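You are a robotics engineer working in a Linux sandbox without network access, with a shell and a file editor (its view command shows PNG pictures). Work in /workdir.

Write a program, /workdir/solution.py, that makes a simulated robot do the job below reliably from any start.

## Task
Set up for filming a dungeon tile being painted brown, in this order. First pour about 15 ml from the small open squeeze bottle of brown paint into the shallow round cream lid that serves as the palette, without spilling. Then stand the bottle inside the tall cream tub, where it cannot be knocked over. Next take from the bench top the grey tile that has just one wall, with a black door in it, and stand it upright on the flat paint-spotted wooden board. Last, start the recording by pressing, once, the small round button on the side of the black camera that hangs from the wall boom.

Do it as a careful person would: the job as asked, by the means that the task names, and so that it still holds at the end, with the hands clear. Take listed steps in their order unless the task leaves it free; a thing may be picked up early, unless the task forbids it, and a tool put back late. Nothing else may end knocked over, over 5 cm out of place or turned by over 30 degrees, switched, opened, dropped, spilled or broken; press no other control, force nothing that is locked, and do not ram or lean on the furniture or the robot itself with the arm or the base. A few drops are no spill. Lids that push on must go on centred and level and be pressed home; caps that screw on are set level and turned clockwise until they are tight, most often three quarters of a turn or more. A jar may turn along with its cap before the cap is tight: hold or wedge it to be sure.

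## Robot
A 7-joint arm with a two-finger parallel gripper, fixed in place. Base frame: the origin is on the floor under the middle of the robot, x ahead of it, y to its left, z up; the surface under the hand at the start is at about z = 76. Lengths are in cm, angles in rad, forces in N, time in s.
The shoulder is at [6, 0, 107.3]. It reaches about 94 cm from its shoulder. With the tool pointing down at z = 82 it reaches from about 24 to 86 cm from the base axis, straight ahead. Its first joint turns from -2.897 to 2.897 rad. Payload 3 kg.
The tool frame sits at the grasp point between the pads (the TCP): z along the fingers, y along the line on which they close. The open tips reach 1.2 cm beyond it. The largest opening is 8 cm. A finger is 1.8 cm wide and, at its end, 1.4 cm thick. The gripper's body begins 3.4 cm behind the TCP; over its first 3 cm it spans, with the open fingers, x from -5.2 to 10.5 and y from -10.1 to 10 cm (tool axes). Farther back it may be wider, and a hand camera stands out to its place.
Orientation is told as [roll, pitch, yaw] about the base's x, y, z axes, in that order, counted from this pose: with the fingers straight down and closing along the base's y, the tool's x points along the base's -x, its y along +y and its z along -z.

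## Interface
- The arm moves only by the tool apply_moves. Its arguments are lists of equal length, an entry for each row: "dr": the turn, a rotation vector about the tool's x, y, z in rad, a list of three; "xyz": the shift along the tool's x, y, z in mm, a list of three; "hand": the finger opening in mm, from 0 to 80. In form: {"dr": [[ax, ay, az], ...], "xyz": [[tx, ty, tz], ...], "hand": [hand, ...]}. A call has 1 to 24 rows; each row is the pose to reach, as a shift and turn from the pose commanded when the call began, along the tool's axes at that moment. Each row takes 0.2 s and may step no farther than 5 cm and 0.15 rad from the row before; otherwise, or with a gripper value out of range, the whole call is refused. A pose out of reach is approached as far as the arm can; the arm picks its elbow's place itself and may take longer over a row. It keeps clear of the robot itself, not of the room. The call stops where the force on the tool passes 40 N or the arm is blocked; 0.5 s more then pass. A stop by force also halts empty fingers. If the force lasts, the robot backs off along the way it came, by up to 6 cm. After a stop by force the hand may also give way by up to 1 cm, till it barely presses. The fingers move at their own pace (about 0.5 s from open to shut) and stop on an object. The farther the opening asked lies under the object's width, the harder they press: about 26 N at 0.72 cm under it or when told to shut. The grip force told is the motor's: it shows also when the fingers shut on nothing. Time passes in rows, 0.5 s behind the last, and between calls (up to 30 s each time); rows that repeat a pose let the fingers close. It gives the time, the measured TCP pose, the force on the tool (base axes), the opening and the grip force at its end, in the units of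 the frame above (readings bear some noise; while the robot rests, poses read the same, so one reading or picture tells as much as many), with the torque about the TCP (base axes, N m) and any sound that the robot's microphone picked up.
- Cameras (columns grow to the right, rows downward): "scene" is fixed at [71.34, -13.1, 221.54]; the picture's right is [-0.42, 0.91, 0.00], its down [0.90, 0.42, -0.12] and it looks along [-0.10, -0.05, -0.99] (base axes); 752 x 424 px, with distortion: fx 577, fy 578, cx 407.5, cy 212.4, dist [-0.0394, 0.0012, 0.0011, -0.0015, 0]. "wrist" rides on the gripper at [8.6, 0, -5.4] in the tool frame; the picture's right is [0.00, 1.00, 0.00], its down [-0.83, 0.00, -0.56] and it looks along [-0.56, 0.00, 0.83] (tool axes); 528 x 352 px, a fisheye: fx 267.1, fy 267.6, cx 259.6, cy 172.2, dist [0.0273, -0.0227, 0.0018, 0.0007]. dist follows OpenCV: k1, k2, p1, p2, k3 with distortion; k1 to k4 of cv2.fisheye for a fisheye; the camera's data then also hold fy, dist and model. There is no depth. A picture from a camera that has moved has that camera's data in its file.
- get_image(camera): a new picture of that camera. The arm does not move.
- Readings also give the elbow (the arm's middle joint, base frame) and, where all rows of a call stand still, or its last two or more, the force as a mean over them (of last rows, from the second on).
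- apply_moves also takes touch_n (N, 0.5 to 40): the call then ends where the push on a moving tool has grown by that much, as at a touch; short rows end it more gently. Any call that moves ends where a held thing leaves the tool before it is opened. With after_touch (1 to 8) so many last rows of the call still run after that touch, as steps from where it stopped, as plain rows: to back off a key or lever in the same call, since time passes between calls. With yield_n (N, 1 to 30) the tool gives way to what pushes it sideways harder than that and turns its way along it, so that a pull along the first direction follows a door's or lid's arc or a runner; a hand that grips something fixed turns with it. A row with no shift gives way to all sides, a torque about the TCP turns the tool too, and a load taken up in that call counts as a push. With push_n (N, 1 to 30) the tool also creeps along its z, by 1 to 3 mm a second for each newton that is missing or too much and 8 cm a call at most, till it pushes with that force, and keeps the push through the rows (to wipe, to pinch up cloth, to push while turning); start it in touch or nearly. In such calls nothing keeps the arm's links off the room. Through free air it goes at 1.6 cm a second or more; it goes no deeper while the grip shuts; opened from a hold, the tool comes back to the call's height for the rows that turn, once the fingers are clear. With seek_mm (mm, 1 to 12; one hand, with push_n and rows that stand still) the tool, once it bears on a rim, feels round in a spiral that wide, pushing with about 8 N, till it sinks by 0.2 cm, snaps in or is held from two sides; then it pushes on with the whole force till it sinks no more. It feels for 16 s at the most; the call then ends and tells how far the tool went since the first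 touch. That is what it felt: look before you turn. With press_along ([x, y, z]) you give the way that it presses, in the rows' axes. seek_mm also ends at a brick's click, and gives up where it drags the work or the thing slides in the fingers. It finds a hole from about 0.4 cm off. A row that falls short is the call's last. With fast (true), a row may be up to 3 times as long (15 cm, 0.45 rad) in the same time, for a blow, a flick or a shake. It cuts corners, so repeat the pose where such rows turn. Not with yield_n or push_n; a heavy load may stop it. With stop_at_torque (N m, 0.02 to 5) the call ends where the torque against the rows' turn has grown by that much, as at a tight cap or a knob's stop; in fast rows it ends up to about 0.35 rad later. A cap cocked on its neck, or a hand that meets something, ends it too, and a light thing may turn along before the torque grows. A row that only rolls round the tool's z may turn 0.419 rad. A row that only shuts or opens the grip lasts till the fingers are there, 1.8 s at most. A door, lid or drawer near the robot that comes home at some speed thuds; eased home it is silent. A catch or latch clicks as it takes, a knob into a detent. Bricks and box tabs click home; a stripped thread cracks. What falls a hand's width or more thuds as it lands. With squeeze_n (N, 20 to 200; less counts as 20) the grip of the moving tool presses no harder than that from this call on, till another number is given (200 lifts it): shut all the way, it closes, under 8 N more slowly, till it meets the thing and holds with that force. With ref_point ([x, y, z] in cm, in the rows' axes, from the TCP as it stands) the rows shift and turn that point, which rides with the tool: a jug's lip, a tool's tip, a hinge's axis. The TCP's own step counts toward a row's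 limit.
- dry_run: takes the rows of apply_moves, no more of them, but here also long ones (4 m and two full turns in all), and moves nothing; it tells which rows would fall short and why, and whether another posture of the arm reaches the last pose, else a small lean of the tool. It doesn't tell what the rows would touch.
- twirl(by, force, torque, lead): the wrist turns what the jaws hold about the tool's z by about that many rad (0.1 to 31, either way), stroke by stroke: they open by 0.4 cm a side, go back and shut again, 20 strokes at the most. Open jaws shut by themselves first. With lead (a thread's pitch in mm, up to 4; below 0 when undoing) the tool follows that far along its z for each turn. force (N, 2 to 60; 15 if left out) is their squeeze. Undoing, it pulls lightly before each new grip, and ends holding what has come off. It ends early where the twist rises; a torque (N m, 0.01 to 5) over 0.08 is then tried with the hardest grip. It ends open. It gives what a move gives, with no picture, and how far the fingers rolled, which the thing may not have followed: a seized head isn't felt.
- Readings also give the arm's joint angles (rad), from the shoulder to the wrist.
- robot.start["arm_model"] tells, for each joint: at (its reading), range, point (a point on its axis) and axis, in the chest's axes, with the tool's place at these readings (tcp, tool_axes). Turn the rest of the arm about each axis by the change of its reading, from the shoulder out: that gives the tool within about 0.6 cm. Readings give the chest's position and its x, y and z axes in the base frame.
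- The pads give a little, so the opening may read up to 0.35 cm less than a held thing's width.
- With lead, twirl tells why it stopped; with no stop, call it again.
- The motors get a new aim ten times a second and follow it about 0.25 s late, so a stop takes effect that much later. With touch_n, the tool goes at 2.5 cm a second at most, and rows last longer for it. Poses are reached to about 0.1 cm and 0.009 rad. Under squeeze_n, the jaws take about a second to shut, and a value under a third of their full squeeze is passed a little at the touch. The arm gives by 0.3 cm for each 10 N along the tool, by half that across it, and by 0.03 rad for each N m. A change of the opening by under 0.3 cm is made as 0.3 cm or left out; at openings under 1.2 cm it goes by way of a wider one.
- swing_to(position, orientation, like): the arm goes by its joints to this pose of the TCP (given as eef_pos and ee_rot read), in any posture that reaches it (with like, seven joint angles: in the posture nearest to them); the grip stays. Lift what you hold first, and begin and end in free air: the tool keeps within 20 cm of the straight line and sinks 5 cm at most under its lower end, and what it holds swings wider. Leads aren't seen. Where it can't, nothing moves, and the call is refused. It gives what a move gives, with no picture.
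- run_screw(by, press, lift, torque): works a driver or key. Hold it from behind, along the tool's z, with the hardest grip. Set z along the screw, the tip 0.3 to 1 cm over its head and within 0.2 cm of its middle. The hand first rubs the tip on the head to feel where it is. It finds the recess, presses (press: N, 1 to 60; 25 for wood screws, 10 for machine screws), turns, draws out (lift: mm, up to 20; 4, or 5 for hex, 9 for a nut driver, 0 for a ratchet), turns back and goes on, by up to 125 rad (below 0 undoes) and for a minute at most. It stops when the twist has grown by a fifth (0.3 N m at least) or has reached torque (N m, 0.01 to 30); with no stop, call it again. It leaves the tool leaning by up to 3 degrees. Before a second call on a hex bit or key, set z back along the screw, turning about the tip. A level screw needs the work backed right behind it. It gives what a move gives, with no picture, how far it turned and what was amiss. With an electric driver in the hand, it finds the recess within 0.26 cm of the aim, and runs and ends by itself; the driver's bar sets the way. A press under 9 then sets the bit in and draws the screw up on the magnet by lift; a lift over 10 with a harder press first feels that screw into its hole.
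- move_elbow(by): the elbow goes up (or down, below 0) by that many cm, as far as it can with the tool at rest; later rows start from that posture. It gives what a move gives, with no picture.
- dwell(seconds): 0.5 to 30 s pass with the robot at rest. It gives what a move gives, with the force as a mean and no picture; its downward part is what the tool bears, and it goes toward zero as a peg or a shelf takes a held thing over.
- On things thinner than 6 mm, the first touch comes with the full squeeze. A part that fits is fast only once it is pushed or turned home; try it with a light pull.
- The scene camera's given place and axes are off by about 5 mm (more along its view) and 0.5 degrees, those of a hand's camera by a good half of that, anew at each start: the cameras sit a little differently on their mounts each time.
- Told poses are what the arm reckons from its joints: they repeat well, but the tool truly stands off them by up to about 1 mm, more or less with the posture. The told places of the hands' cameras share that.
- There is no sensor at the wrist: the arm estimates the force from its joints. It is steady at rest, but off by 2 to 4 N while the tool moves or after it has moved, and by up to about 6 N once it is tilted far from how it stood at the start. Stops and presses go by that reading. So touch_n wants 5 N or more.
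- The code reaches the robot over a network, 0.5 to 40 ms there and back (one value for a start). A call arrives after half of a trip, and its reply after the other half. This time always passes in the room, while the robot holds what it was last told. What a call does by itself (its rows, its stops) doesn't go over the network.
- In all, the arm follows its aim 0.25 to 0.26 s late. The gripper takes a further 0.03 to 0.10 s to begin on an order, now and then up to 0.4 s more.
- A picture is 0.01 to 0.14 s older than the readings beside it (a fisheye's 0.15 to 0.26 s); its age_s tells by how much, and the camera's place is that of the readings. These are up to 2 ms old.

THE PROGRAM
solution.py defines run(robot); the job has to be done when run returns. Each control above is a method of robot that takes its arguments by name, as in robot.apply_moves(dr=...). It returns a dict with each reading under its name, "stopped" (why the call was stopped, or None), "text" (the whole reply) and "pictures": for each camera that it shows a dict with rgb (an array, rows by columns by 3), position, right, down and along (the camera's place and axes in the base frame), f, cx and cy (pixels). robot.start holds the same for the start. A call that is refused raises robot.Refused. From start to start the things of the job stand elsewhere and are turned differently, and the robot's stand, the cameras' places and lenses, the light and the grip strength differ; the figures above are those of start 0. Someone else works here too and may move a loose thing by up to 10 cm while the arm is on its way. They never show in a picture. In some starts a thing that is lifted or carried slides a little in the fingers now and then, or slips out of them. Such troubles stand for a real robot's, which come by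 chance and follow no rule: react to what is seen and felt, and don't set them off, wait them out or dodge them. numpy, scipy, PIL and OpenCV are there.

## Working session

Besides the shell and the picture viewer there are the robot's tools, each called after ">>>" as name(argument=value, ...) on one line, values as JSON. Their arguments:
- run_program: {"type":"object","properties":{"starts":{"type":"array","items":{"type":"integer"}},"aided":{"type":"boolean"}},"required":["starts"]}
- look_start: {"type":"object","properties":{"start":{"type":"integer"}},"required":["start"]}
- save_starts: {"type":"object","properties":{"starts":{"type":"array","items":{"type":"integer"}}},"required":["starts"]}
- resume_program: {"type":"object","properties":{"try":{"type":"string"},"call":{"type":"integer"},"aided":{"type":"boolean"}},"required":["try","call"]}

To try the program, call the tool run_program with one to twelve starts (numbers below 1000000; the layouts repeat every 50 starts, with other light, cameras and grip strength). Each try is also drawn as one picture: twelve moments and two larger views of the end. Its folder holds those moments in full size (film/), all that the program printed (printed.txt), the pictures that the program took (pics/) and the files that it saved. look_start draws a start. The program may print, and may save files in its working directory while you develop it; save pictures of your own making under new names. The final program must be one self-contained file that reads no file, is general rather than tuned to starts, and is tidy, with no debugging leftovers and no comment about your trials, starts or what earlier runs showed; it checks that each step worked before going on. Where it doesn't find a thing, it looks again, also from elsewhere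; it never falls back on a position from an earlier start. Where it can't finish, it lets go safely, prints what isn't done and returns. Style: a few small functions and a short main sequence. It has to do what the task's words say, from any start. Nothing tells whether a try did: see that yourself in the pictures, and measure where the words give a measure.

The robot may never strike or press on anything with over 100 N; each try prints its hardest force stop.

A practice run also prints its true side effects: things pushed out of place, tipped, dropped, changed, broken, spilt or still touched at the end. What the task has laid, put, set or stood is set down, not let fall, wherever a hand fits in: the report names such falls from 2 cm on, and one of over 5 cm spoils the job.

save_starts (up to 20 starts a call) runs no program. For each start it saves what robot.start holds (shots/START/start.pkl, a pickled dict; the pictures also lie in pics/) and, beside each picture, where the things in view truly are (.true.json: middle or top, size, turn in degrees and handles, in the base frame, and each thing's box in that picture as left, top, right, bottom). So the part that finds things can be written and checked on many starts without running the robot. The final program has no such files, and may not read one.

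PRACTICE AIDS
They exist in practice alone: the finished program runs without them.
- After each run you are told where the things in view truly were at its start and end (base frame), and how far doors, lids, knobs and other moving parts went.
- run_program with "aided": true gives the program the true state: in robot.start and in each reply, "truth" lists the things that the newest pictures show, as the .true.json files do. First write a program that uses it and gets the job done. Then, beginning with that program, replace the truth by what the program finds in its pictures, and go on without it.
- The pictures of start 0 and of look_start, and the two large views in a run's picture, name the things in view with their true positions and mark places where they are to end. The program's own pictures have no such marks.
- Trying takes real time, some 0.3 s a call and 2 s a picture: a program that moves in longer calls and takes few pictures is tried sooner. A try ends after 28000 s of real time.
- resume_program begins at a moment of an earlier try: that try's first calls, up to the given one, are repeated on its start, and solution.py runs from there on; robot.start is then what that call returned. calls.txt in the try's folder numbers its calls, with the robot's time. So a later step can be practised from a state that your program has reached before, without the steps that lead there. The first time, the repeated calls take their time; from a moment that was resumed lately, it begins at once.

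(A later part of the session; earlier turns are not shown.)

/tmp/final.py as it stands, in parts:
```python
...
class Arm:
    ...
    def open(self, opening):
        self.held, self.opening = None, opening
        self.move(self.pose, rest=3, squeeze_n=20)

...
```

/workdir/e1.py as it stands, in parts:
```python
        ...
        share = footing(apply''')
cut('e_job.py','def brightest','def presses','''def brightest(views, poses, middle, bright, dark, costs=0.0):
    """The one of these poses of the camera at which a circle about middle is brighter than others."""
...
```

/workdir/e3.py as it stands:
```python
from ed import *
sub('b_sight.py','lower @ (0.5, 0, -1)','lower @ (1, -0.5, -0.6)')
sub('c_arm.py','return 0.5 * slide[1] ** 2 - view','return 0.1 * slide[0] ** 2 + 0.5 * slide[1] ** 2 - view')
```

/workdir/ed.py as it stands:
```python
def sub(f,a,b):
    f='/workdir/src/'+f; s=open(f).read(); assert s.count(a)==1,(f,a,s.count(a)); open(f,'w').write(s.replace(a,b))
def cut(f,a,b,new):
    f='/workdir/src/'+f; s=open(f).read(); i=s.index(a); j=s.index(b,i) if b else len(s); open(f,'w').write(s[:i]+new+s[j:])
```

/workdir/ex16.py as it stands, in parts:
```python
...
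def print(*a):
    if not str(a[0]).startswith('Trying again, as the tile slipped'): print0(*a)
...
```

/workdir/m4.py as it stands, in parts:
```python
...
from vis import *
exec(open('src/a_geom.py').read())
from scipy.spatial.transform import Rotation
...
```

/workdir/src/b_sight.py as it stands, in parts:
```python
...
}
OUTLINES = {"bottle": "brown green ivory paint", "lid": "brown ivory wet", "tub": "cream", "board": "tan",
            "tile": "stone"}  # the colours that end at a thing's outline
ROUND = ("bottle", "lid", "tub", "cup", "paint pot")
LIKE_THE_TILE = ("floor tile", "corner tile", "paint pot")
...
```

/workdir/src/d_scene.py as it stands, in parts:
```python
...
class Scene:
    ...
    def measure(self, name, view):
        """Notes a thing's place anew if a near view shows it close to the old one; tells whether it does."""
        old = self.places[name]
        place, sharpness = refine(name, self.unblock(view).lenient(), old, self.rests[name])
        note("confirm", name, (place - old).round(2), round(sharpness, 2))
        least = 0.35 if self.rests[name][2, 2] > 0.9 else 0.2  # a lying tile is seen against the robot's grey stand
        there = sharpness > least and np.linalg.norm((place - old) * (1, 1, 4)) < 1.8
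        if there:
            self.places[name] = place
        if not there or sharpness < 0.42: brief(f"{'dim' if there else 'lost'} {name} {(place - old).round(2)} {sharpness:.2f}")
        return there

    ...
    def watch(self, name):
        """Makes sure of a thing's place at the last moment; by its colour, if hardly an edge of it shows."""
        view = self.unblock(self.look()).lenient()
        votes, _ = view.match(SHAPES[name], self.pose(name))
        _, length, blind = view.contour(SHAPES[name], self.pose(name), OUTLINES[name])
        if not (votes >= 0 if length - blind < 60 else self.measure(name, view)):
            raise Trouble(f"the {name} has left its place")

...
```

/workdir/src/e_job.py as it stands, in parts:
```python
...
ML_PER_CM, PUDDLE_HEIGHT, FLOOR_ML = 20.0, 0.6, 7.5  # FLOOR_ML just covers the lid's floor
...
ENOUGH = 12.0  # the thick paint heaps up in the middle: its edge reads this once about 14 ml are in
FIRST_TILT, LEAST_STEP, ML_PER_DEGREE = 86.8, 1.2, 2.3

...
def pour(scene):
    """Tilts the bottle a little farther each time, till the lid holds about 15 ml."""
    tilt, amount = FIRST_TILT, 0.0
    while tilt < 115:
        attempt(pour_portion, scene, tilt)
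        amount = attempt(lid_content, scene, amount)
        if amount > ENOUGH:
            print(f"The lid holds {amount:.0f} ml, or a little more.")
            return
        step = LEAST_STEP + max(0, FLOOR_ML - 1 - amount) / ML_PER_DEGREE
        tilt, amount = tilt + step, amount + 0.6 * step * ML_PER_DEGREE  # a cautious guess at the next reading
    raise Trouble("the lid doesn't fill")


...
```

```bash
cd /workdir && export OMP_NUM_THREADS=1 OPENBLAS_NUM_THREADS=1; cat > /tmp/e.py <<'E'
from ed import *
sub('b_sight.py' if 'OUTLINES = ' in open('src/b_sight.py').read() else 'a_geom.py','''ROUND = (''','''SHARP = {"bottle": 0.43, "lid": 0.45, "tub": 0.52, "board": 0.5, "tile": 0.37}  # what its outline has to reach
ROUND = (''')
sub('d_scene.py','''        least = 0.35 if self.rests[name][2, 2] > 0.9 else 0.2  # a lying tile is seen against the robot's grey stand''','''        least = SHARP[name] if self.rests[name][2, 2] > 0.9 else 0.22  # a lying tile shows its dark and cork sides''')
sub('d_scene.py','''length - blind < 60''','''length - blind < 100''')
sub('d_scene.py','''if not there or sharpness < 0.42: brief''','''if not there or sharpness < least + 0.1: brief''')
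E
grep -n "a lying tile" src/d_scene.py; PYTHONPATH=. python3 /tmp/e.py; sed -i 's/# a lying tile shows its dark and cork sides/# a lying tile shows a poorer one/' src/d_scene.py; sh mk.sh dev_log.py
```

```text
200:        least = 0.35 if self.rests[name][2, 2] > 0.9 else 0.2  # a lying tile is seen against the robot's grey stand
1404 solution.py
```

>>> run_program(starts=[48,49,41,148,149,141,248,143], aided=true)

```text
start 48: the program ran to its end; ended at 241 s after 124 calls; force stops 0; side effects: none; picture: runs/081_start48/film.png
truly, at the start (base frame, cm): earth stone paint bottle middle [45.6, 77.7, 81.1], turned 6.0 degrees; palette lid middle [55.1, 40.3, 76.9], turned 162.0 degrees; cream mixing tub middle [14.5, 82.6, 80.0], turned -172.0 degrees; single doorway tile middle [28.4, 61.1, 78.9], turned 68.0 degrees; drying board middle [19.5, 45.3, 76.3], turned 152.0 degrees; overhead camera record key middle [51.1, 61.3, 103.5], slid to -0.0 (shut 0.0, open 0.2)
truly, at the end (base frame, cm): earth stone paint bottle middle [14.0, 82.5, 81.5], turned 78.0 degrees; palette lid middle [55.1, 40.3, 76.9], turned 161.0 degrees; cream mixing tub middle [14.5, 82.6, 80.0], turned -172.0 degrees; single doorway tile middle [19.5, 45.3, 79.5], turned 62.0 degrees; drying board middle [19.5, 45.3, 76.3], turned 152.0 degrees
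truly, parts that move: overhead camera record key slides from 0 (shut) to 2 (open) mm: -0 at the start, -0 to 1.3 on the way, -0 at the end; overhead camera turns from -35 (shut) to 35 (open) degrees: -35 at the start, -35 to -34.5 on the way, -34.5 at the end; camera boom turns from -12 (shut) to 75 (open) degrees: -12 at the start, -12 to -12 on the way, -12 at the end
The lid holds 15 ml, or a little more.
SLID bottle 36 [-0.2  0.1  0.2 -4.1] | follow [ 0.  -0.1 -0.1  4.3] -0.70 | SLID bottle 39 [-0.1  0.1  0.1 -0.9] | (87.0/86) | ml 10.3/34/0.7 | ml 8.8/62 | SLID bottle 57 [-0.3 -0.   0.2 -3.8] | follow [ 0.  -0.   0.   9.2] -0.75 | SLID bottle 59 [ 0.  -0.  -0.   0.1] | (88.4/88) | ml 13.7/50 | SLID bottle 74 [ 0.  -0.1  0.5 -4.6] | follow [ 0.  -0.1  0.5 14.5] -0.76 | ml 14.5/60 | SLID bottle 80 [-0.2 -0.1  0.2  2.9] | follow [ 0.  -0.2  0.6 17.1] -0.81 | SLID bottle 82 [-0.2 -0.1  0.1 -0.3] | button [ 50.76  61.09 103.32] yaw 11 q 0.93 | depth [ 0.22 -0.02 -0.02] click | cpu 72

start 49: the program ran to its end; ended at 334 s after 172 calls; force stops 0; side effects: none; picture: runs/081_start49/film.png
truly, at the start (base frame, cm): earth stone paint bottle middle [73.3, 41.0, 81.1], turned 66.0 degrees; palette lid middle [69.6, -5.4, 76.9], turned -103.0 degrees; cream mixing tub middle [83.6, 40.6, 80.0], turned -108.0 degrees; single doorway tile middle [69.0, 28.4, 78.9], turned 0.0 degrees; drying board middle [48.4, 19.6, 76.3], turned 84.0 degrees; overhead camera middle [54.6, 6.0, 102.7], turned to -35.0 degrees (shut -35.0, open 35.0); castle grey paint bottle cap middle [64.5, -19.5, 87.5], turned -150.0 degrees; coiled steel cable middle [40.3, -42.0, 105.7]; camera boom middle [82.1, 4.2, 142.0], turned to -12.0 degrees (shut -12.0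, open 75.0); corner doorway tile middle [61.5, 0.8, 78.9], turned 160.0 degrees; used paper towel middle [42.5, -11.0, 76.4], its own corners [[51.8, -7.1, 76.9], [35.2, -4.5, 76.0], [33.3, -15.1, 76.4], [49.8, -17.6, 76.3]], 100% lying open
truly, at the end (base frame, cm): earth stone paint bottle middle [83.4, 40.6, 81.5], turned 116.0 degrees; palette lid middle [69.6, -5.4, 76.9], turned -103.0 degrees; cream mixing tub middle [83.6, 40.6, 80.0], turned -108.0 degrees; single doorway tile middle [48.5, 19.5, 79.5], turned 7.0 degrees; drying board middle [48.4, 19.6, 76.3], turned 84.0 degrees; overhead camera middle [54.6, 6.0, 102.7], turned to -35.0 degrees (shut -35.0, open 35.0)
truly, parts that move: overhead camera turns from -35 (shut) to 35 (open) degrees: -35 at the start, -35 to -35 on the way, -35 at the end; camera boom turns from -12 (shut) to 75 (open) degrees: -12 at the start, -12 to -12 on the way, -12 at the end; overhead camera record key slides from 0 (shut) to 2 (open) mm: -0 at the start, -0 to 1.3 on the way, -0 at the end; tripod camera shutter key slides from 0 (shut) to 2 (open) mm: -0 at the start, -0 to -0 on the way, -0 at the end; tripod camera record key slides from 0 (shut) to 2 (open) mm: -0 at the start, -0 to -0 on the way, -0 at the end
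The lid holds 14 ml, or a little more.
follow [0.  0.1 0.2 3.1] -0.47 | SLID bottle 39 [-0.1  0.1 -0.1 -0.8] | (87.0/86) | ml 8.4/44 | ml 8.9/57 | follow [0.  0.  0.2 5.9] -0.45 | ml 6.6/56 | SLID bottle 66 [-0.1  0.1  0.1 -4.9] | follow [ 0.   0.1  0.4 11.7] -0.49 | impassable lid -99.0 | SLID bottle 70 [-0.3  0.  -0.1 -1. ] | (88.0/88) | ml 22.3/33 | ml 14.3/50 | SLID bottle 92 [-0.  -0.   0.1 -4.3] | follow [ 0.   0.   0.7 18.3] -0.44 | ml 12.5/39 | regrip | button [ 56.17   8.99 103.5 ] yaw -73 q 0.96 | depth [-0.04  0.02 -0.06] click | cpu 97

start 41: the program ran to its end; ended at 398 s after 207 calls; force stops 0; side effects: none; picture: runs/081_start41/film.png
truly, at the start (base frame, cm): earth stone paint bottle middle [72.2, 11.5, 81.1], turned -65.0 degrees; palette lid middle [31.5, -19.0, 76.9], turned 10.0 degrees; cream mixing tub middle [86.8, -11.4, 80.0], turned -113.0 degrees; single doorway tile middle [55.3, 17.9, 78.9], turned 18.0 degrees; drying board middle [41.9, -5.2, 76.3], turned -95.0 degrees; overhead camera record key middle [51.3, -16.1, 103.5], slid to -0.0 (shut 0.0, open 0.2); overhead camera middle [49.6, -19.0, 102.7], turned to -35.0 degrees (shut -35.0, open 35.0); camera boom middle [77.1, -20.8, 142.0], turned to -12.0 degrees (shut -12.0, open 75.0); corner doorway tile middle [56.5, -24.2, 78.9], turned 160.0 degrees
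truly, at the end (base frame, cm): earth stone paint bottle middle [86.6, -11.4, 81.5], turned -157.0 degrees; palette lid middle [31.5, -19.0, 76.9], turned 10.0 degrees; cream mixing tub middle [86.8, -11.4, 80.0], turned -113.0 degrees; single doorway tile middle [41.6, -6.1, 79.5], turned -65.0 degrees; drying board middle [41.9, -5.2, 76.3], turned -95.0 degrees; overhead camera record key middle [51.3, -16.1, 103.5], slid to -0.0 (shut 0.0, open 0.2); overhead camera middle [49.6, -19.0, 102.7], turned to -35.0 degrees (shut -35.0, open 35.0)
truly, parts that move: overhead camera record key slides from 0 (shut) to 2 (open) mm: -0 at the start, -0 to 1.3 on the way, -0 at the end; overhead camera turns from -35 (shut) to 35 (open) degrees: -35 at the start, -35 to -35 on the way, -35 at the end; camera boom turns from -12 (shut) to 75 (open) degrees: -12 at the start, -12 to -12 on the way, -12 at the end; near unit sixth drawer slides from 0 (shut) to 110 (open) mm: 0 at the start, 0 to 0 on the way, 0 at the end; near unit fifth drawer slides from 0 (shut) to 110 (open) mm: 0 at the start, 0 to 0 on the way, 0 at the end; centre unit first drawer slides from 0 (shut) to 110 (open) mm: -0 at the start, -0 to -0 on the way, -0 at the end; centre unit second drawer slides from 0 (shut) to 110 (open) mm: 0 at the start, 0 to 0 on the way, 0 at the end; centre unit third drawer slides from 0 (shut) to 110 (open) mm: 0 at the start, 0 to 0 on the way, 0 at the end
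The lid holds 15 ml, or a little more.
(86.8/85) | ml 5.3/45 | ml 7.3/20/0.8 | ml 5.6/61 | (88.5/86) | ml 5.8/50 | ml 9.9/41 | ml 6.6/59 | (89.4/87) | ml 23.5/27 | ml 7.3/31 | ml 8.1/60 | (90.6/88) | ml 23.3/33 | ml 16.2/40 | ml 15.2/59 | button [ 51.22 -15.98 103.62] yaw -73 q 0.92 | depth [0.01 0.06 0.04] click | cpu 106

start 148: the program ran to its end; ended at 278 s after 138 calls; force stops 0; side effects: none; picture: runs/081_start148/film.png
truly, at the start (base frame, cm): earth stone paint bottle middle [45.6, 77.7, 81.1], turned 6.0 degrees; palette lid middle [55.1, 40.3, 76.9], turned 162.0 degrees; cream mixing tub middle [14.5, 82.6, 80.0], turned -172.0 degrees; single doorway tile middle [28.4, 61.1, 78.9], turned 68.0 degrees; drying board middle [19.5, 45.3, 76.3], turned 152.0 degrees
truly, at the end (base frame, cm): earth stone paint bottle middle [14.6, 82.5, 81.5], turned 67.0 degrees; palette lid middle [55.1, 40.3, 76.9], turned 161.0 degrees; cream mixing tub middle [14.5, 82.6, 80.0], turned -172.0 degrees; single doorway tile middle [19.6, 45.3, 79.5], turned 76.0 degrees; drying board middle [19.5, 45.3, 76.3], turned 152.0 degrees
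truly, parts that move: overhead camera turns from -35 (shut) to 35 (open) degrees: -35 at the start, -35 to -34.9 on the way, -34.9 at the end; camera boom turns from -12 (shut) to 75 (open) degrees: -12 at the start, -12 to -12 on the way, -12 at the end; overhead camera record key slides from 0 (shut) to 2 (open) mm: -0 at the start, -0 to 1.4 on the way, -0 at the end
The lid holds 14 ml, or a little more.
(87.0/86) | ml 8.8/58 | (88.0/87) | ml 10.2/54 | ml 9.1/61 | (88.9/88) | ml 13.8/56 | ml 14.2/59 | button [ 51.08  61.36 103.32] yaw 16 q 0.92 | depth [-0.09  0.02  0.01] click | cpu 79

start 149: the program ran to its end; ended at 319 s after 154 calls; force stops 0; side effects: none; picture: runs/081_start149/film.png
truly, at the start (base frame, cm): earth stone paint bottle middle [73.3, 41.0, 81.1], turned 66.0 degrees; palette lid middle [69.6, -5.4, 76.9], turned -103.0 degrees; cream mixing tub middle [83.6, 40.6, 80.0], turned -108.0 degrees; single doorway tile middle [69.0, 28.4, 78.9], turned 0.0 degrees; drying board middle [48.4, 19.6, 76.3], turned 84.0 degrees; overhead camera middle [54.6, 6.0, 102.7], turned to -35.0 degrees (shut -35.0, open 35.0); camera boom middle [82.1, 4.2, 142.0], turned to -12.0 degrees (shut -12.0, open 75.0)
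truly, at the end (base frame, cm): earth stone paint bottle middle [83.5, 40.4, 81.5], turned 96.0 degrees; palette lid middle [69.6, -5.4, 76.9], turned -103.0 degrees; cream mixing tub middle [83.6, 40.6, 80.0], turned -108.0 degrees; single doorway tile middle [48.5, 19.6, 79.5], turned 7.0 degrees; drying board middle [48.4, 19.6, 76.3], turned 84.0 degrees; overhead camera record key middle [56.3, 8.9, 103.5], slid to -0.0 (shut 0.0, open 0.2); overhead camera middle [54.6, 6.0, 102.7], turned to -35.0 degrees (shut -35.0, open 35.0)
truly, parts that move: overhead camera turns from -35 (shut) to 35 (open) degrees: -35 at the start, -35 to -35 on the way, -35 at the end; camera boom turns from -12 (shut) to 75 (open) degrees: -12 at the start, -12 to -12 on the way, -12 at the end; spare toggle switch turns from -20 (shut) to 20 (open) degrees: -20 at the start, -20 to -20 on the way, -20 at the end; overhead camera record key slides from 0 (shut) to 2 (open) mm: -0 at the start, -0 to 1.4 on the way, -0 at the end; tripod camera shutter key slides from 0 (shut) to 2 (open) mm: -0 at the start, -0 to -0 on the way, -0 at the end; tripod camera record key slides from 0 (shut) to 2 (open) mm: -0 at the start, -0 to -0 on the way, -0 at the end; near unit first drawer slides from 0 (shut) to 110 (open) mm: 0 at the start, 0 to 0 on the way, 0 at the end
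The lid holds 15 ml, or a little more.
(86.8/86) | ml 8.4/64 | (88.1/87) | ml 10.6/60 | (89.3/88) | ml 14.5/54 | ml 24.2/36/0.8 | ml 11.7/35 | button [ 56.25   8.91 103.58] yaw -72 q 0.92 | depth [-0.06 -0.03 -0.04] click | cpu 92

start 141: the program ran to its end; ended at 429 s after 221 calls; force stops 0; side effects: none; picture: runs/081_start141/film.png
truly, at the start (base frame, cm): earth stone paint bottle middle [72.2, 11.5, 81.1], turned -65.0 degrees; palette lid middle [31.5, -19.0, 76.9], turned 10.0 degrees; cream mixing tub middle [86.8, -11.4, 80.0], turned -113.0 degrees; single doorway tile middle [55.3, 17.9, 78.9], turned 18.0 degrees; drying board middle [41.9, -5.2, 76.3], turned -95.0 degrees; overhead camera middle [49.6, -19.0, 102.7], turned to -35.0 degrees (shut -35.0, open 35.0); used paper towel middle [37.5, -36.0, 76.4], its own corners [[46.8, -32.1, 76.9], [30.2, -29.5, 76.0], [28.3, -40.1, 76.4], [44.8, -42.6, 76.3]], 100% lying open; castle grey paint bottle cap middle [59.5, -44.5, 87.5], turned -150.0 degrees; corner doorway tile middle [56.5, -24.2, 78.9], turned 160.0 degrees
truly, at the end (base frame, cm): earth stone paint bottle middle [86.9, -11.5, 81.5], turned 157.0 degrees; palette lid middle [31.5, -19.0, 76.9], turned 10.0 degrees; cream mixing tub middle [86.8, -11.4, 80.0], turned -113.0 degrees; single doorway tile middle [41.7, -5.1, 79.5], turned -79.0 degrees; drying board middle [41.9, -5.2, 76.3], turned -95.0 degrees; overhead camera record key middle [51.3, -16.1, 103.5], slid to -0.0 (shut 0.0, open 0.2); overhead camera middle [49.6, -19.0, 102.7], turned to -35.0 degrees (shut -35.0, open 35.0)
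truly, parts that move: overhead camera turns from -35 (shut) to 35 (open) degrees: -35 at the start, -35 to -35 on the way, -35 at the end; overhead camera record key slides from 0 (shut) to 2 (open) mm: -0 at the start, -0 to 1.4 on the way, -0 at the end; tripod camera shutter key slides from 0 (shut) to 2 (open) mm: -0 at the start, -0 to -0 on the way, -0 at the end; tripod camera record key slides from 0 (shut) to 2 (open) mm: -0 at the start, -0 to -0 on the way, -0 at the end; camera boom turns from -12 (shut) to 75 (open) degrees: -12 at the start, -12 to -12 on the way, -12 at the end; centre unit first drawer slides from 0 (shut) to 110 (open) mm: -0 at the start, -0 to -0 on the way, -0 at the end; centre unit third drawer slides from 0 (shut) to 110 (open) mm: 0 at the start, 0 to 0 on the way, 0 at the end; centre unit second drawer slides from 0 (shut) to 110 (open) mm: 0 at the start, 0 to 0 on the way, 0 at the end
The lid holds 15 ml, or a little more.
dim lid [ 0.08 -0.01  0.  ] 0.50 | (86.7/85) | ml 23.9/22 | ml 7.2/22/0.8 | SLID bottle 61 [ 0.   0.  -0.2 -3. ] | ml 6.1/61 | (88.4/86) | ml 4.1/46 | ml 23.6/19/0.6 | ml 8.8/62 | (89.4/87) | ml 6.2/50 | ml 23.3/22/0.6 | ml 8.7/57 | (90.8/88) | ml 8.1/38 | ml 23.1/27/0.7 | ml 14.6/61 | tight | tight | SLID bottle 174 [ 0.2 -0.  -0.2  1.7] | MOVED plaster floor cast [110.5 -16.4  77.8]->[111.1 -16.4  82.5] tilt 0 call 176 | button [ 51.29 -15.85 103.75] yaw -73 q 0.93 | depth [0.1  0.03 0.01] click | cpu 318

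start 248: the program ran to its end; ended at 298 s after 153 calls; force stops 0; side effects: none; picture: runs/081_start248/film.png
truly, at the start (base frame, cm): earth stone paint bottle middle [45.6, 77.7, 81.1], turned 6.0 degrees; palette lid middle [55.1, 40.3, 76.9], turned 162.0 degrees; cream mixing tub middle [14.5, 82.6, 80.0], turned -172.0 degrees; single doorway tile middle [28.4, 61.1, 78.9], turned 68.0 degrees; drying board middle [19.5, 45.3, 76.3], turned 152.0 degrees; overhead camera record key middle [51.1, 61.3, 103.5], slid to -0.0 (shut 0.0, open 0.2); overhead camera middle [54.0, 59.6, 102.7], turned to -35.0 degrees (shut -35.0, open 35.0)
truly, at the end (base frame, cm): earth stone paint bottle middle [14.6, 82.5, 81.5], turned 66.0 degrees; palette lid middle [55.1, 40.3, 76.9], turned 161.0 degrees; cream mixing tub middle [14.5, 82.6, 80.0], turned -172.0 degrees; single doorway tile middle [19.6, 45.2, 79.5], turned 46.0 degrees; drying board middle [19.5, 45.3, 76.3], turned 152.0 degrees
truly, parts that move: overhead camera record key slides from 0 (shut) to 2 (open) mm: -0 at the start, -0 to 1.4 on the way, -0 at the end; overhead camera turns from -35 (shut) to 35 (open) degrees: -35 at the start, -35 to -34.8 on the way, -34.8 at the end
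The lid holds 16 ml, or a little more.
(86.9/86) | ml 9.5/65 | (88.0/87) | ml 10.2/61 | (89.4/88) | ml 16.2/63 | MOVED single doorway tile [28.4 61.1 78.9]->[20.5 66.4 78.9] tilt 0 call 98 | lost tile [-0.45  0.27 -0.01] 0.01 | found tile [20.7 66.5 76. ] up [0. 0. 1.] | button [ 51.1   61.33 103.32] yaw 19 q 0.91 | depth [-0.16 -0.03  0.01] click | cpu 90

start 143: the program ran to its end; ended at 376 s after 193 calls; force stops 0; side effects: none; picture: runs/081_start143/film.png
truly, at the start (base frame, cm): earth stone paint bottle middle [59.2, 17.0, 81.1], turned 179.0 degrees; palette lid middle [69.4, -4.8, 76.9], turned 104.0 degrees; cream mixing tub middle [80.4, 38.1, 80.0], turned 14.0 degrees; single doorway tile middle [45.4, 36.6, 78.9], turned 51.0 degrees; drying board middle [37.5, 19.0, 76.3], turned 131.0 degrees
truly, at the end (base frame, cm): earth stone paint bottle middle [80.4, 38.1, 81.5], turned 138.0 degrees; palette lid middle [69.4, -4.8, 76.9], turned 104.0 degrees; cream mixing tub middle [80.4, 38.1, 80.0], turned 14.0 degrees; single doorway tile middle [37.4, 18.8, 79.5], turned -34.0 degrees; drying board middle [37.5, 19.0, 76.3], turned 131.0 degrees; overhead camera middle [73.3, 4.0, 102.7], turned to -34.6 degrees (shut -35.0, open 35.0)
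truly, parts that move: overhead camera turns from -35 (shut) to 35 (open) degrees: -35 at the start, -35 to -34.6 on the way, -34.6 at the end; tripod camera shutter key slides from 0 (shut) to 2 (open) mm: -0 at the start, -0 to -0 on the way, -0 at the end; tripod camera record key slides from 0 (shut) to 2 (open) mm: -0 at the start, -0 to -0 on the way, -0 at the end; camera boom turns from -12 (shut) to 75 (open) degrees: -12 at the start, -12 to -12 on the way, -12 at the end; overhead camera record key slides from 0 (shut) to 2 (open) mm: -0 at the start, -0 to 1.4 on the way, -0 at the end
The lid holds 13 ml, or a little more.
(86.6/85) | ml 9.3/47/0.9 | ml 10.5/20/0.7 | ml 7.3/54 | (88.1/87) | ml 10.1/65 | (89.0/88) | ml 12.7/45 | ml 12.7/33 | ml 13.1/43 | MOVED single doorway tile [45.4 36.6 78.9]->[38.5 39.9 78.9] tilt 0 call 139 | lost tile [ 0.73 -0.45  0.01] 0.01 | found tile [38.4 40.2 76. ] up [0. 0. 1.] | button [ 72.27   7.37 103.68] yaw -34 q 0.97 | depth [ 0.08  0.06 -0.01] click | cpu 111
```

```bash
cd /workdir && python3 - <<'E'
import glob,re,numpy as np
F=[];pairs=[]
for f in sorted(glob.glob('runs/07[056789]*/printed.txt')+glob.glob('runs/081*/printed.txt')):
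    t=open(f).read(); P=re.split(r'\((\d+\.\d)/\w+\)',t)[1:]
    seq=[]
    for tilt,s in zip(P[::2],P[1::2]):
        R=[(float(a),int(b)) for a,b in re.findall(r'ml (-?[\d.]+)/(\d+)',s)]
        if not R: continue
        v=R[-1][0] if R[-1][1]>=58 or len(R)<3 else max([a for a,b in R if b>33 and a<20.5],default=0)
        seq.append((float(tilt),v))
    if seq:
        F.append(seq[-1][1])
        if len(seq)>1: pairs.append((seq[-2][1],seq[-1][1],round(seq[-1][0]-seq[-2][0],1),f[5:8]+f[14:-12]))
F=np.array(F); print(len(F),F.mean().round(1),F.std().round(1),np.sort(F))
print(sorted(pairs,key=lambda p:-p[1])[:14])
p=np.array([x[:3] for x in pairs]); 
for lo,hi in((0,7.5),(7.5,9),(9,10),(10,11),(11,12.1)):
    m=(p[:,0]>=lo)&(p[:,0]<hi); print(lo,hi,m.sum(),p[m,1].mean().round(1),p[m,1].std().round(1),p[m,2].mean().round(2))
E
```

```text
65 15.1 1.4 [12.3 12.4 12.7 12.8 13.1 13.2 13.4 13.5 13.6 13.7 13.9 13.9 13.9 14.1
 14.1 14.1 14.1 14.2 14.2 14.3 14.3 14.4 14.4 14.4 14.5 14.5 14.5 14.6
 14.6 14.6 14.7 14.8 14.8 14.8 14.9 14.9 15.1 15.2 15.2 15.3 15.5 15.6
 15.6 15.7 15.7 15.7 15.7 15.8 16.1 16.2 16.3 16.3 16.4 16.4 16.5 16.6
 16.6 16.7 17.  17.  17.3 17.7 17.7 18.2 19.4]
[(10.9, 19.4, 1.2, '070602'), (8.6, 18.2, 1.6, '077635'), (9.1, 17.7, 1.7, '070604'), (10.1, 17.7, 1.0, '079839'), (8.9, 17.3, 1.1, '075612'), (10.6, 17.0, 1.2, '076712'), (11.6, 17.0, 1.4, '078727'), (10.8, 16.7, 1.6, '075614'), (11.5, 16.6, 1.1, '075611'), (8.5, 16.6, 1.1, '078812'), (9.8, 16.5, 1.2, '070601'), (10.5, 16.4, 1.1, '075619'), (11.7, 16.4, 1.0, '077632'), (10.1, 16.3, 1.3, '075618')]
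0 7.5 3 14.5 0.2 1.33
7.5 9 21 14.8 1.2 1.33
9 10 22 14.6 1.2 1.27
10 11 11 15.9 1.9 1.15
11 12.1 8 16.0 0.8 1.14
```

```bash
cd /workdir && export OMP_NUM_THREADS=1 OPENBLAS_NUM_THREADS=1; cat > /tmp/e.py <<'E'
from ed import *
sub('e_job.py','''FIRST_TILT, LEAST_STEP, ML_PER_DEGREE = 86.8, 1.2, 2.3''','''FIRST_TILT, ML_PER_DEGREE = 86.8, 2.3
TILT_STEPS = (0, 6.5, 9.5, 11), (4, 1.2, 1.2, 0.85)  # at these ml, so many degrees more''')
sub('e_job.py','''        step = LEAST_STEP + max(0, FLOOR_ML - 1 - amount) / ML_PER_DEGREE''','''        step = np.interp(amount, *TILT_STEPS)''')
E
PYTHONPATH=. python3 /tmp/e.py; python3 mkfinal.py solution.py; python3 -m py_compile solution.py; cp solution.py final_v2.py; python3 -c "
import numpy as np
r=np.random.default_rng(); L=r.permutation(50); S=[int(l+50*r.integers(20,19999)) for l in L]
open('draw.txt','w').write(str(S)); print(S[:12],S[12:24],S[24:36],S[36:48],S[48:],sep='\n')"
```

```text
1332 lines
unused arg _ 961
unused arg _ 961
[723232, 925497, 740894, 703733, 518878, 443731, 626755, 786991, 367854, 856365, 644510, 84436]
[296190, 150179, 767137, 181056, 286175, 220126, 752416, 636061, 564396, 621324, 341838, 698858]
[485989, 98248, 136509, 353964, 221085, 518968, 210962, 495151, 172073, 499657, 439670, 44784]
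[769680, 480022, 680293, 460371, 885342, 252849, 374463, 305019, 508303, 238702, 748850, 418517]
[138177, 641395]
```

>>> run_program(starts=[723232,925497,740894,703733,518878,443731,626755,786991,367854,856365,644510,84436])

```text
start 723232: the program ran to its end; ended at 279 s after 139 calls; force stops 0; side effects: none; picture: runs/082_start723232/film.png
truly, at the start (base frame, cm): earth stone paint bottle middle [60.1, 27.6, 81.1], turned 140.0 degrees; palette lid middle [84.4, 16.3, 76.9], turned 132.0 degrees; cream mixing tub middle [63.8, 41.0, 80.0], turned -173.0 degrees; single doorway tile middle [78.8, 21.8, 78.9], turned 143.0 degrees; drying board middle [56.5, 14.2, 76.3], turned -10.0 degrees; overhead camera middle [80.3, 4.0, 102.7], turned to -35.0 degrees (shut -35.0, open 35.0)
truly, at the end (base frame, cm): earth stone paint bottle middle [63.9, 41.2, 81.5], turned 36.0 degrees; palette lid middle [84.4, 16.3, 76.9], turned 132.0 degrees; cream mixing tub middle [63.8, 41.0, 80.0], turned -173.0 degrees; single doorway tile middle [56.6, 14.3, 79.5], turned 140.0 degrees; drying board middle [56.5, 14.2, 76.3], turned -10.0 degrees
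truly, parts that move: overhead camera turns from -35 (shut) to 35 (open) degrees: -35 at the start, -35 to -34.8 on the way, -34.8 at the end; overhead camera record key slides from 0 (shut) to 2 (open) mm: -0 at the start, -0 to 1.4 on the way, -0 at the end
The lid holds 15 ml, or a little more.

start 925497: the program ran to its end; ended at 299 s after 163 calls; force stops 0; side effects: none; picture: runs/082_start925497/film.png
truly, at the start (base frame, cm): earth stone paint bottle middle [51.3, 23.0, 81.1], turned 1.0 degrees; palette lid middle [64.3, 18.8, 76.9], turned -150.0 degrees; cream mixing tub middle [68.0, 43.6, 80.0], turned 178.0 degrees; single doorway tile middle [49.9, 41.9, 78.9], turned 62.0 degrees; drying board middle [60.2, 1.3, 76.3], turned 29.0 degrees
truly, at the end (base frame, cm): earth stone paint bottle middle [67.8, 43.7, 81.5], turned -177.0 degrees; palette lid middle [64.3, 18.8, 76.9], turned -150.0 degrees; cream mixing tub middle [68.0, 43.6, 80.0], turned 178.0 degrees; single doorway tile middle [60.0, 1.2, 79.5], turned 14.0 degrees; drying board middle [60.2, 1.3, 76.3], turned 29.0 degrees
truly, parts that move: overhead camera record key slides from 0 (shut) to 2 (open) mm: -0 at the start, -0 to 1.4 on the way, -0 at the end; overhead camera turns from -35 (shut) to 35 (open) degrees: -35 at the start, -35 to -34.8 on the way, -34.8 at the end
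Trying again, as the bottle slipped out of the fingers.
The lid holds 13 ml, or a little more.

start 740894: the program ran to its end; ended at 240 s after 122 calls; force stops 0; side effects: none; picture: runs/082_start740894/film.png
truly, at the start (base frame, cm): earth stone paint bottle middle [58.2, 31.0, 81.1], turned -145.0 degrees; palette lid middle [73.0, 9.4, 76.9], turned -103.0 degrees; cream mixing tub middle [71.8, 46.7, 80.0], turned 53.0 degrees; single doorway tile middle [45.5, 48.3, 78.9], turned 62.0 degrees; drying board middle [58.8, 15.6, 76.3], turned -156.0 degrees
truly, at the end (base frame, cm): earth stone paint bottle middle [71.8, 46.6, 81.5], turned -175.0 degrees; palette lid middle [73.0, 9.4, 76.9], turned -103.0 degrees; cream mixing tub middle [71.8, 46.7, 80.0], turned 53.0 degrees; single doorway tile middle [58.7, 15.3, 79.5], turned 23.0 degrees; drying board middle [58.8, 15.6, 76.3], turned -156.0 degrees; overhead camera middle [76.8, 7.5, 102.7], turned to -34.9 degrees (shut -35.0, open 35.0)
truly, parts that move: overhead camera record key slides from 0 (shut) to 2 (open) mm: -0 at the start, -0 to 1.3 on the way, -0 at the end; overhead camera turns from -35 (shut) to 35 (open) degrees: -35 at the start, -35 to -34.9 on the way, -34.9 at the end; tripod camera shutter key slides from 0 (shut) to 2 (open) mm: -0 at the start, -0 to -0 on the way, -0 at the end
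The lid holds 14 ml, or a little more.

start 703733: the program ran to its end; ended at 331 s after 170 calls; force stops 0; side effects: none; picture: runs/082_start703733/film.png
truly, at the start (base frame, cm): earth stone paint bottle middle [58.1, 40.2, 81.1], turned 134.0 degrees; palette lid middle [43.4, 14.1, 76.9], turned -73.0 degrees; cream mixing tub middle [71.6, 50.6, 80.0], turned -53.0 degrees; single doorway tile middle [28.7, 41.4, 78.9], turned 118.0 degrees; drying board middle [32.4, 24.9, 76.3], turned 47.0 degrees; overhead camera record key middle [54.7, 24.9, 103.5], slid to -0.0 (shut 0.0, open 0.2); overhead camera middle [55.6, 21.6, 102.7], turned to -35.0 degrees (shut -35.0, open 35.0)
truly, at the end (base frame, cm): earth stone paint bottle middle [71.3, 50.7, 81.5], turned 133.0 degrees; palette lid middle [43.4, 14.1, 76.9], turned -73.0 degrees; cream mixing tub middle [71.6, 50.6, 80.0], turned -53.0 degrees; single doorway tile middle [32.4, 24.8, 79.5], turned -13.0 degrees; drying board middle [32.4, 24.9, 76.3], turned 47.0 degrees; overhead camera middle [55.6, 21.6, 102.7], turned to -35.0 degrees (shut -35.0, open 35.0)
truly, parts that move: overhead camera record key slides from 0 (shut) to 2 (open) mm: -0 at the start, -0 to 1.4 on the way, -0 at the end; overhead camera turns from -35 (shut) to 35 (open) degrees: -35 at the start, -35 to -35 on the way, -35 at the end; camera boom turns from -12 (shut) to 75 (open) degrees: -12 at the start, -12 to -12 on the way, -12 at the end
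The lid holds 13 ml, or a little more.

start 518878: the program ran to its end; ended at 316 s after 158 calls; force stops 0; side effects: none; picture: runs/082_start518878/film.png
truly, at the start (base frame, cm): earth stone paint bottle middle [84.1, 30.6, 81.1], turned 178.0 degrees; palette lid middle [65.5, 3.7, 76.9], turned -158.0 degrees; cream mixing tub middle [85.0, 42.0, 80.0], turned 83.0 degrees; single doorway tile middle [46.5, 27.7, 78.9], turned 45.0 degrees; drying board middle [59.1, 17.4, 76.3], turned 144.0 degrees
truly, at the end (base frame, cm): earth stone paint bottle middle [84.9, 41.8, 81.5], turned -150.0 degrees; palette lid middle [65.5, 3.7, 76.9], turned -158.0 degrees; cream mixing tub middle [85.0, 42.0, 80.0], turned 83.0 degrees; single doorway tile middle [59.1, 17.3, 79.5], turned 24.0 degrees; drying board middle [59.1, 17.4, 76.3], turned 144.0 degrees; overhead camera middle [73.3, 4.0, 102.7], turned to -34.9 degrees (shut -35.0, open 35.0)
truly, parts that move: overhead camera record key slides from 0 (shut) to 2 (open) mm: -0 at the start, -0 to 1.4 on the way, -0 at the end; overhead camera turns from -35 (shut) to 35 (open) degrees: -35 at the start, -35 to -34.9 on the way, -34.9 at the end; centre unit first drawer slides from 0 (shut) to 110 (open) mm: -0 at the start, -0 to -0 on the way, -0 at the end
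The lid holds 15 ml, or a little more.

start 443731: the program ran to its end; ended at 336 s after 165 calls; force stops 0; side effects: none; picture: runs/082_start443731/film.png
truly, at the start (base frame, cm): earth stone paint bottle middle [74.6, 47.2, 81.1], turned 65.0 degrees; palette lid middle [68.2, 30.8, 76.9], turned -128.0 degrees; cream mixing tub middle [56.2, 39.0, 80.0], turned 31.0 degrees; single doorway tile middle [45.3, 42.1, 78.9], turned -55.0 degrees; drying board middle [42.4, 23.8, 76.3], turned 105.0 degrees; overhead camera record key middle [61.8, 24.9, 103.5], slid to -0.0 (shut 0.0, open 0.2); overhead camera middle [62.7, 21.6, 102.7], turned to -35.0 degrees (shut -35.0, open 35.0)
truly, at the end (base frame, cm): earth stone paint bottle middle [55.8, 38.5, 81.5], turned 85.0 degrees; palette lid middle [68.2, 30.8, 76.9], turned -128.0 degrees; cream mixing tub middle [56.2, 39.0, 80.0], turned 31.0 degrees; single doorway tile middle [42.4, 23.8, 79.5], turned -60.0 degrees; drying board middle [42.4, 23.8, 76.3], turned 105.0 degrees; overhead camera record key middle [61.8, 24.9, 103.5], slid to -0.0 (shut 0.0, open 0.2); overhead camera middle [62.7, 21.6, 102.7], turned to -35.0 degrees (shut -35.0, open 35.0)
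truly, parts that move: overhead camera record key slides from 0 (shut) to 2 (open) mm: -0 at the start, -0 to 1.4 on the way, -0 at the end; overhead camera turns from -35 (shut) to 35 (open) degrees: -35 at the start, -35 to -35 on the way, -35 at the end; camera boom turns from -12 (shut) to 75 (open) degrees: -12 at the start, -12 to -12 on the way, -12 at the end; centre unit fourth drawer slides from 0 (shut) to 110 (open) mm: 0 at the start, 0 to 0 on the way, 0 at the end; centre unit third drawer slides from 0 (shut) to 110 (open) mm: 0 at the start, 0 to 0 on the way, 0 at the end; centre unit fifth drawer slides from 0 (shut) to 110 (open) mm: 0 at the start, 0 to 0 on the way, 0 at the end; centre unit second drawer slides from 0 (shut) to 110 (open) mm: 0 at the start, 0 to 0 on the way, 0 at the end; near unit second drawer slides from 0 (shut) to 110 (open) mm: 0 at the start, 0 to 0 on the way, 0 at the end
The lid holds 16 ml, or a little more.

start 626755: the program ran to its end; ended at 321 s after 160 calls; force stops 0; side effects: none; picture: runs/082_start626755/film.png
truly, at the start (base frame, cm): earth stone paint bottle middle [41.6, 67.1, 81.1], turned -133.0 degrees; palette lid middle [45.5, 24.1, 76.9], turned 4.0 degrees; cream mixing tub middle [58.2, 70.0, 80.0], turned -119.0 degrees; single doorway tile middle [33.6, 75.3, 78.9], turned 110.0 degrees; drying board middle [31.6, 36.4, 76.3], turned -98.0 degrees
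truly, at the end (base frame, cm): earth stone paint bottle middle [58.4, 69.7, 81.5], turned -179.0 degrees; palette lid middle [45.5, 24.1, 76.9], turned 4.0 degrees; cream mixing tub middle [58.2, 70.0, 80.0], turned -119.0 degrees; single doorway tile middle [31.8, 36.5, 79.5], turned 82.0 degrees; drying board middle [31.6, 36.4, 76.3], turned -98.0 degrees; overhead camera middle [48.5, 28.7, 102.7], turned to -35.0 degrees (shut -35.0, open 35.0)
truly, parts that move: overhead camera turns from -35 (shut) to 35 (open) degrees: -35 at the start, -35 to -35 on the way, -35 at the end; overhead camera record key slides from 0 (shut) to 2 (open) mm: -0 at the start, -0 to 1.3 on the way, -0 at the end; camera boom turns from -12 (shut) to 75 (open) degrees: -12 at the start, -12 to -12 on the way, -12 at the end
The lid holds 16 ml, or a little more.

start 786991: the program ran to its end; ended at 307 s after 148 calls; force stops 0; side effects: none; picture: runs/082_start786991/film.png
truly, at the start (base frame, cm): earth stone paint bottle middle [72.2, 11.5, 81.1], turned -65.0 degrees; palette lid middle [31.5, -19.0, 76.9], turned 11.0 degrees; cream mixing tub middle [86.8, -11.4, 80.0], turned -113.0 degrees; single doorway tile middle [55.3, 17.9, 78.9], turned 18.0 degrees; drying board middle [41.9, -5.2, 76.3], turned -95.0 degrees; overhead camera record key middle [51.3, -16.1, 103.5], slid to -0.0 (shut 0.0, open 0.2); overhead camera middle [49.6, -19.0, 102.7], turned to -35.0 degrees (shut -35.0, open 35.0)
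truly, at the end (base frame, cm): earth stone paint bottle middle [86.9, -11.7, 81.5], turned -144.0 degrees; palette lid middle [31.5, -19.0, 76.9], turned 11.0 degrees; cream mixing tub middle [86.8, -11.4, 80.0], turned -113.0 degrees; single doorway tile middle [41.7, -5.5, 79.5], turned -64.0 degrees; drying board middle [41.9, -5.2, 76.3], turned -95.0 degrees; overhead camera record key middle [51.3, -16.1, 103.5], slid to -0.0 (shut 0.0, open 0.2); overhead camera middle [49.6, -19.0, 102.7], turned to -34.5 degrees (shut -35.0, open 35.0)
truly, parts that move: overhead camera record key slides from 0 (shut) to 2 (open) mm: -0 at the start, -0 to 1.4 on the way, -0 at the end; overhead camera turns from -35 (shut) to 35 (open) degrees: -35 at the start, -35 to -34.5 on the way, -34.5 at the end; camera boom turns from -12 (shut) to 75 (open) degrees: -12 at the start, -12 to -12 on the way, -12 at the end; near unit sixth drawer slides from 0 (shut) to 110 (open) mm: 0 at the start, 0 to 0 on the way, 0 at the end; tripod camera shutter key slides from 0 (shut) to 2 (open) mm: -0 at the start, -0 to -0 on the way, -0 at the end; centre unit sixth drawer slides from 0 (shut) to 110 (open) mm: 0 at the start, 0 to 0 on the way, 0 at the end; centre unit fifth drawer slides from 0 (shut) to 110 (open) mm: 0 at the start, 0 to 0 on the way, 0 at the end; centre unit fourth drawer slides from 0 (shut) to 110 (open) mm: 0 at the start, 0 to 0 on the way, 0 at the end
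The lid holds 17 ml, or a little more.

start 367854: the program ran to its end; ended at 287 s after 152 calls; force stops 0; side effects: none; picture: runs/082_start367854/film.png
truly, at the start (base frame, cm): earth stone paint bottle middle [64.3, 42.3, 81.1], turned 140.0 degrees; palette lid middle [60.2, 10.1, 76.9], turned -76.0 degrees; cream mixing tub middle [69.4, 18.7, 80.0], turned 65.0 degrees; single doorway tile middle [48.9, 26.5, 78.9], turned 170.0 degrees; drying board middle [66.7, -5.0, 76.3], turned 21.0 degrees
truly, at the end (base frame, cm): earth stone paint bottle middle [69.3, 18.8, 81.5], turned 88.0 degrees; palette lid middle [60.2, 10.1, 76.9], turned -76.0 degrees; cream mixing tub middle [69.4, 18.7, 80.0], turned 65.0 degrees; single doorway tile middle [67.1, -5.0, 79.5], turned 141.0 degrees; drying board middle [66.7, -5.0, 76.3], turned 21.0 degrees
truly, parts that move: overhead camera turns from -35 (shut) to 35 (open) degrees: -35 at the start, -35 to -34.9 on the way, -34.9 at the end; overhead camera record key slides from 0 (shut) to 2 (open) mm: -0 at the start, -0 to 1.5 on the way, -0 at the end
Trying again, as the bottle slipped out of the fingers.
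The lid holds 16 ml, or a little more.

start 856365: the program ran to its end; ended at 364 s after 171 calls; force stops 0; side effects: none; picture: runs/082_start856365/film.png
truly, at the start (base frame, cm): earth stone paint bottle middle [36.1, 72.3, 81.1], turned 39.0 degrees; palette lid middle [34.0, 23.7, 76.9], turned -65.0 degrees; cream mixing tub middle [57.3, 68.0, 80.0], turned 27.0 degrees; single doorway tile middle [17.6, 75.3, 78.9], turned -141.0 degrees; drying board middle [18.3, 56.5, 76.3], turned 93.0 degrees; overhead camera middle [41.5, 35.8, 102.7], turned to -35.0 degrees (shut -35.0, open 35.0); coiled steel cable middle [65.2, -8.3, 105.7]; castle grey paint bottle cap middle [66.5, 24.7, 87.5], turned -105.0 degrees; spare toggle switch middle [75.2, -11.8, 109.3], turned to -20.0 degrees (shut -20.0, open 20.0); crumpled grey mailer bag middle [82.0, -3.2, 107.4], its own corners [[72.1, -1.2, 105.8], [81.4, -12.6, 106.2], [91.6, -4.8, 105.6], [82.3, 6.8, 106.2]], 70% lying open; camera boom middle [62.1, 53.9, 142.0], turned to -12.0 degrees (shut -12.0, open 75.0); spare switch box middle [76.4, -13.4, 106.8], turned -45.0 degrees
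truly, at the end (base frame, cm): earth stone paint bottle middle [57.0, 68.0, 81.5], turned 24.0 degrees; palette lid middle [34.0, 23.7, 76.9], turned -65.0 degrees; cream mixing tub middle [57.3, 68.0, 80.0], turned 27.0 degrees; single doorway tile middle [18.2, 56.3, 79.5], turned -132.0 degrees; drying board middle [18.3, 56.5, 76.3], turned 93.0 degrees; overhead camera record key middle [40.6, 39.0, 103.5], slid to -0.0 (shut 0.0, open 0.2); overhead camera middle [41.5, 35.8, 102.7], turned to -35.0 degrees (shut -35.0, open 35.0)
truly, parts that move: overhead camera turns from -35 (shut) to 35 (open) degrees: -35 at the start, -35 to -35 on the way, -35 at the end; spare toggle switch turns from -20 (shut) to 20 (open) degrees: -20 at the start, -20 to -20 on the way, -20 at the end; camera boom turns from -12 (shut) to 75 (open) degrees: -12 at the start, -12 to -12 on the way, -12 at the end; tripod camera shutter key slides from 0 (shut) to 2 (open) mm: -0 at the start, -0 to -0 on the way, -0 at the end; centre unit first drawer slides from 0 (shut) to 110 (open) mm: -0 at the start, -0 to -0 on the way, -0 at the end; centre unit third drawer slides from 0 (shut) to 110 (open) mm: 0 at the start, 0 to 0 on the way, 0 at the end; centre unit fourth drawer slides from 0 (shut) to 110 (open) mm: 0 at the start, 0 to 0 on the way, 0 at the end; centre unit fifth drawer slides from 0 (shut) to 110 (open) mm: 0 at the start, 0 to 0 on the way, 0 at the end
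The lid holds 17 ml, or a little more.

start 644510: the program ran to its end; ended at 268 s after 137 calls; force stops 0; side effects: none; picture: runs/082_start644510/film.png
truly, at the start (base frame, cm): earth stone paint bottle middle [79.6, 36.2, 81.1], turned -125.0 degrees; palette lid middle [59.5, 6.1, 76.9], turned 132.0 degrees; cream mixing tub middle [67.2, 29.4, 80.0], turned 3.0 degrees; single doorway tile middle [53.4, 48.1, 78.9], turned 32.0 degrees; drying board middle [44.2, 18.3, 76.3], turned -67.0 degrees
truly, at the end (base frame, cm): earth stone paint bottle middle [67.1, 29.3, 81.5], turned -108.0 degrees; palette lid middle [59.5, 6.1, 76.9], turned 132.0 degrees; cream mixing tub middle [67.2, 29.4, 80.0], turned 3.0 degrees; single doorway tile middle [44.2, 18.3, 79.5], turned 22.0 degrees; drying board middle [44.2, 18.3, 76.3], turned -67.0 degrees; overhead camera middle [69.7, 14.6, 102.7], turned to -34.9 degrees (shut -35.0, open 35.0)
truly, parts that move: overhead camera record key slides from 0 (shut) to 2 (open) mm: -0 at the start, -0 to 1.4 on the way, -0 at the end; overhead camera turns from -35 (shut) to 35 (open) degrees: -35 at the start, -35 to -34.9 on the way, -34.9 at the end; camera boom turns from -12 (shut) to 75 (open) degrees: -12 at the start, -12 to -12 on the way, -12 at the end
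Trying again, as the bottle slipped out of the fingers.
The lid holds 14 ml, or a little more.

start 84436: the program ran to its end; ended at 290 s after 142 calls; force stops 0; side effects: none; picture: runs/082_start84436/film.png
truly, at the start (base frame, cm): earth stone paint bottle middle [58.6, 30.6, 81.1], turned 136.0 degrees; palette lid middle [43.7, 16.5, 76.9], turned 93.0 degrees; cream mixing tub middle [77.1, 52.0, 80.0], turned 36.0 degrees; single doorway tile middle [35.1, 37.3, 78.9], turned 92.0 degrees; drying board middle [51.4, 4.7, 76.3], turned -140.0 degrees; overhead camera middle [62.7, 14.6, 102.7], turned to -35.0 degrees (shut -35.0, open 35.0)
truly, at the end (base frame, cm): earth stone paint bottle middle [77.1, 51.7, 81.5], turned -120.0 degrees; palette lid middle [43.7, 16.5, 76.9], turned 93.0 degrees; cream mixing tub middle [77.1, 52.0, 80.0], turned 36.0 degrees; single doorway tile middle [51.6, 4.7, 79.5], turned 27.0 degrees; drying board middle [51.4, 4.7, 76.3], turned -140.0 degrees; overhead camera middle [62.7, 14.6, 102.7], turned to -34.4 degrees (shut -35.0, open 35.0)
truly, parts that move: overhead camera turns from -35 (shut) to 35 (open) degrees: -35 at the start, -35 to -34.4 on the way, -34.4 at the end; overhead camera record key slides from 0 (shut) to 2 (open) mm: -0 at the start, -0 to 1.3 on the way, -0 at the end; camera boom turns from -12 (shut) to 75 (open) degrees: -12 at the start, -12 to -12 on the way, -12 at the end; centre unit first drawer slides from 0 (shut) to 110 (open) mm: -0 at the start, -0 to -0 on the way, -0 at the end; centre unit second drawer slides from 0 (shut) to 110 (open) mm: 0 at the start, 0 to 0 on the way, 0 at the end
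The lid holds 12 ml, or a little more.
```

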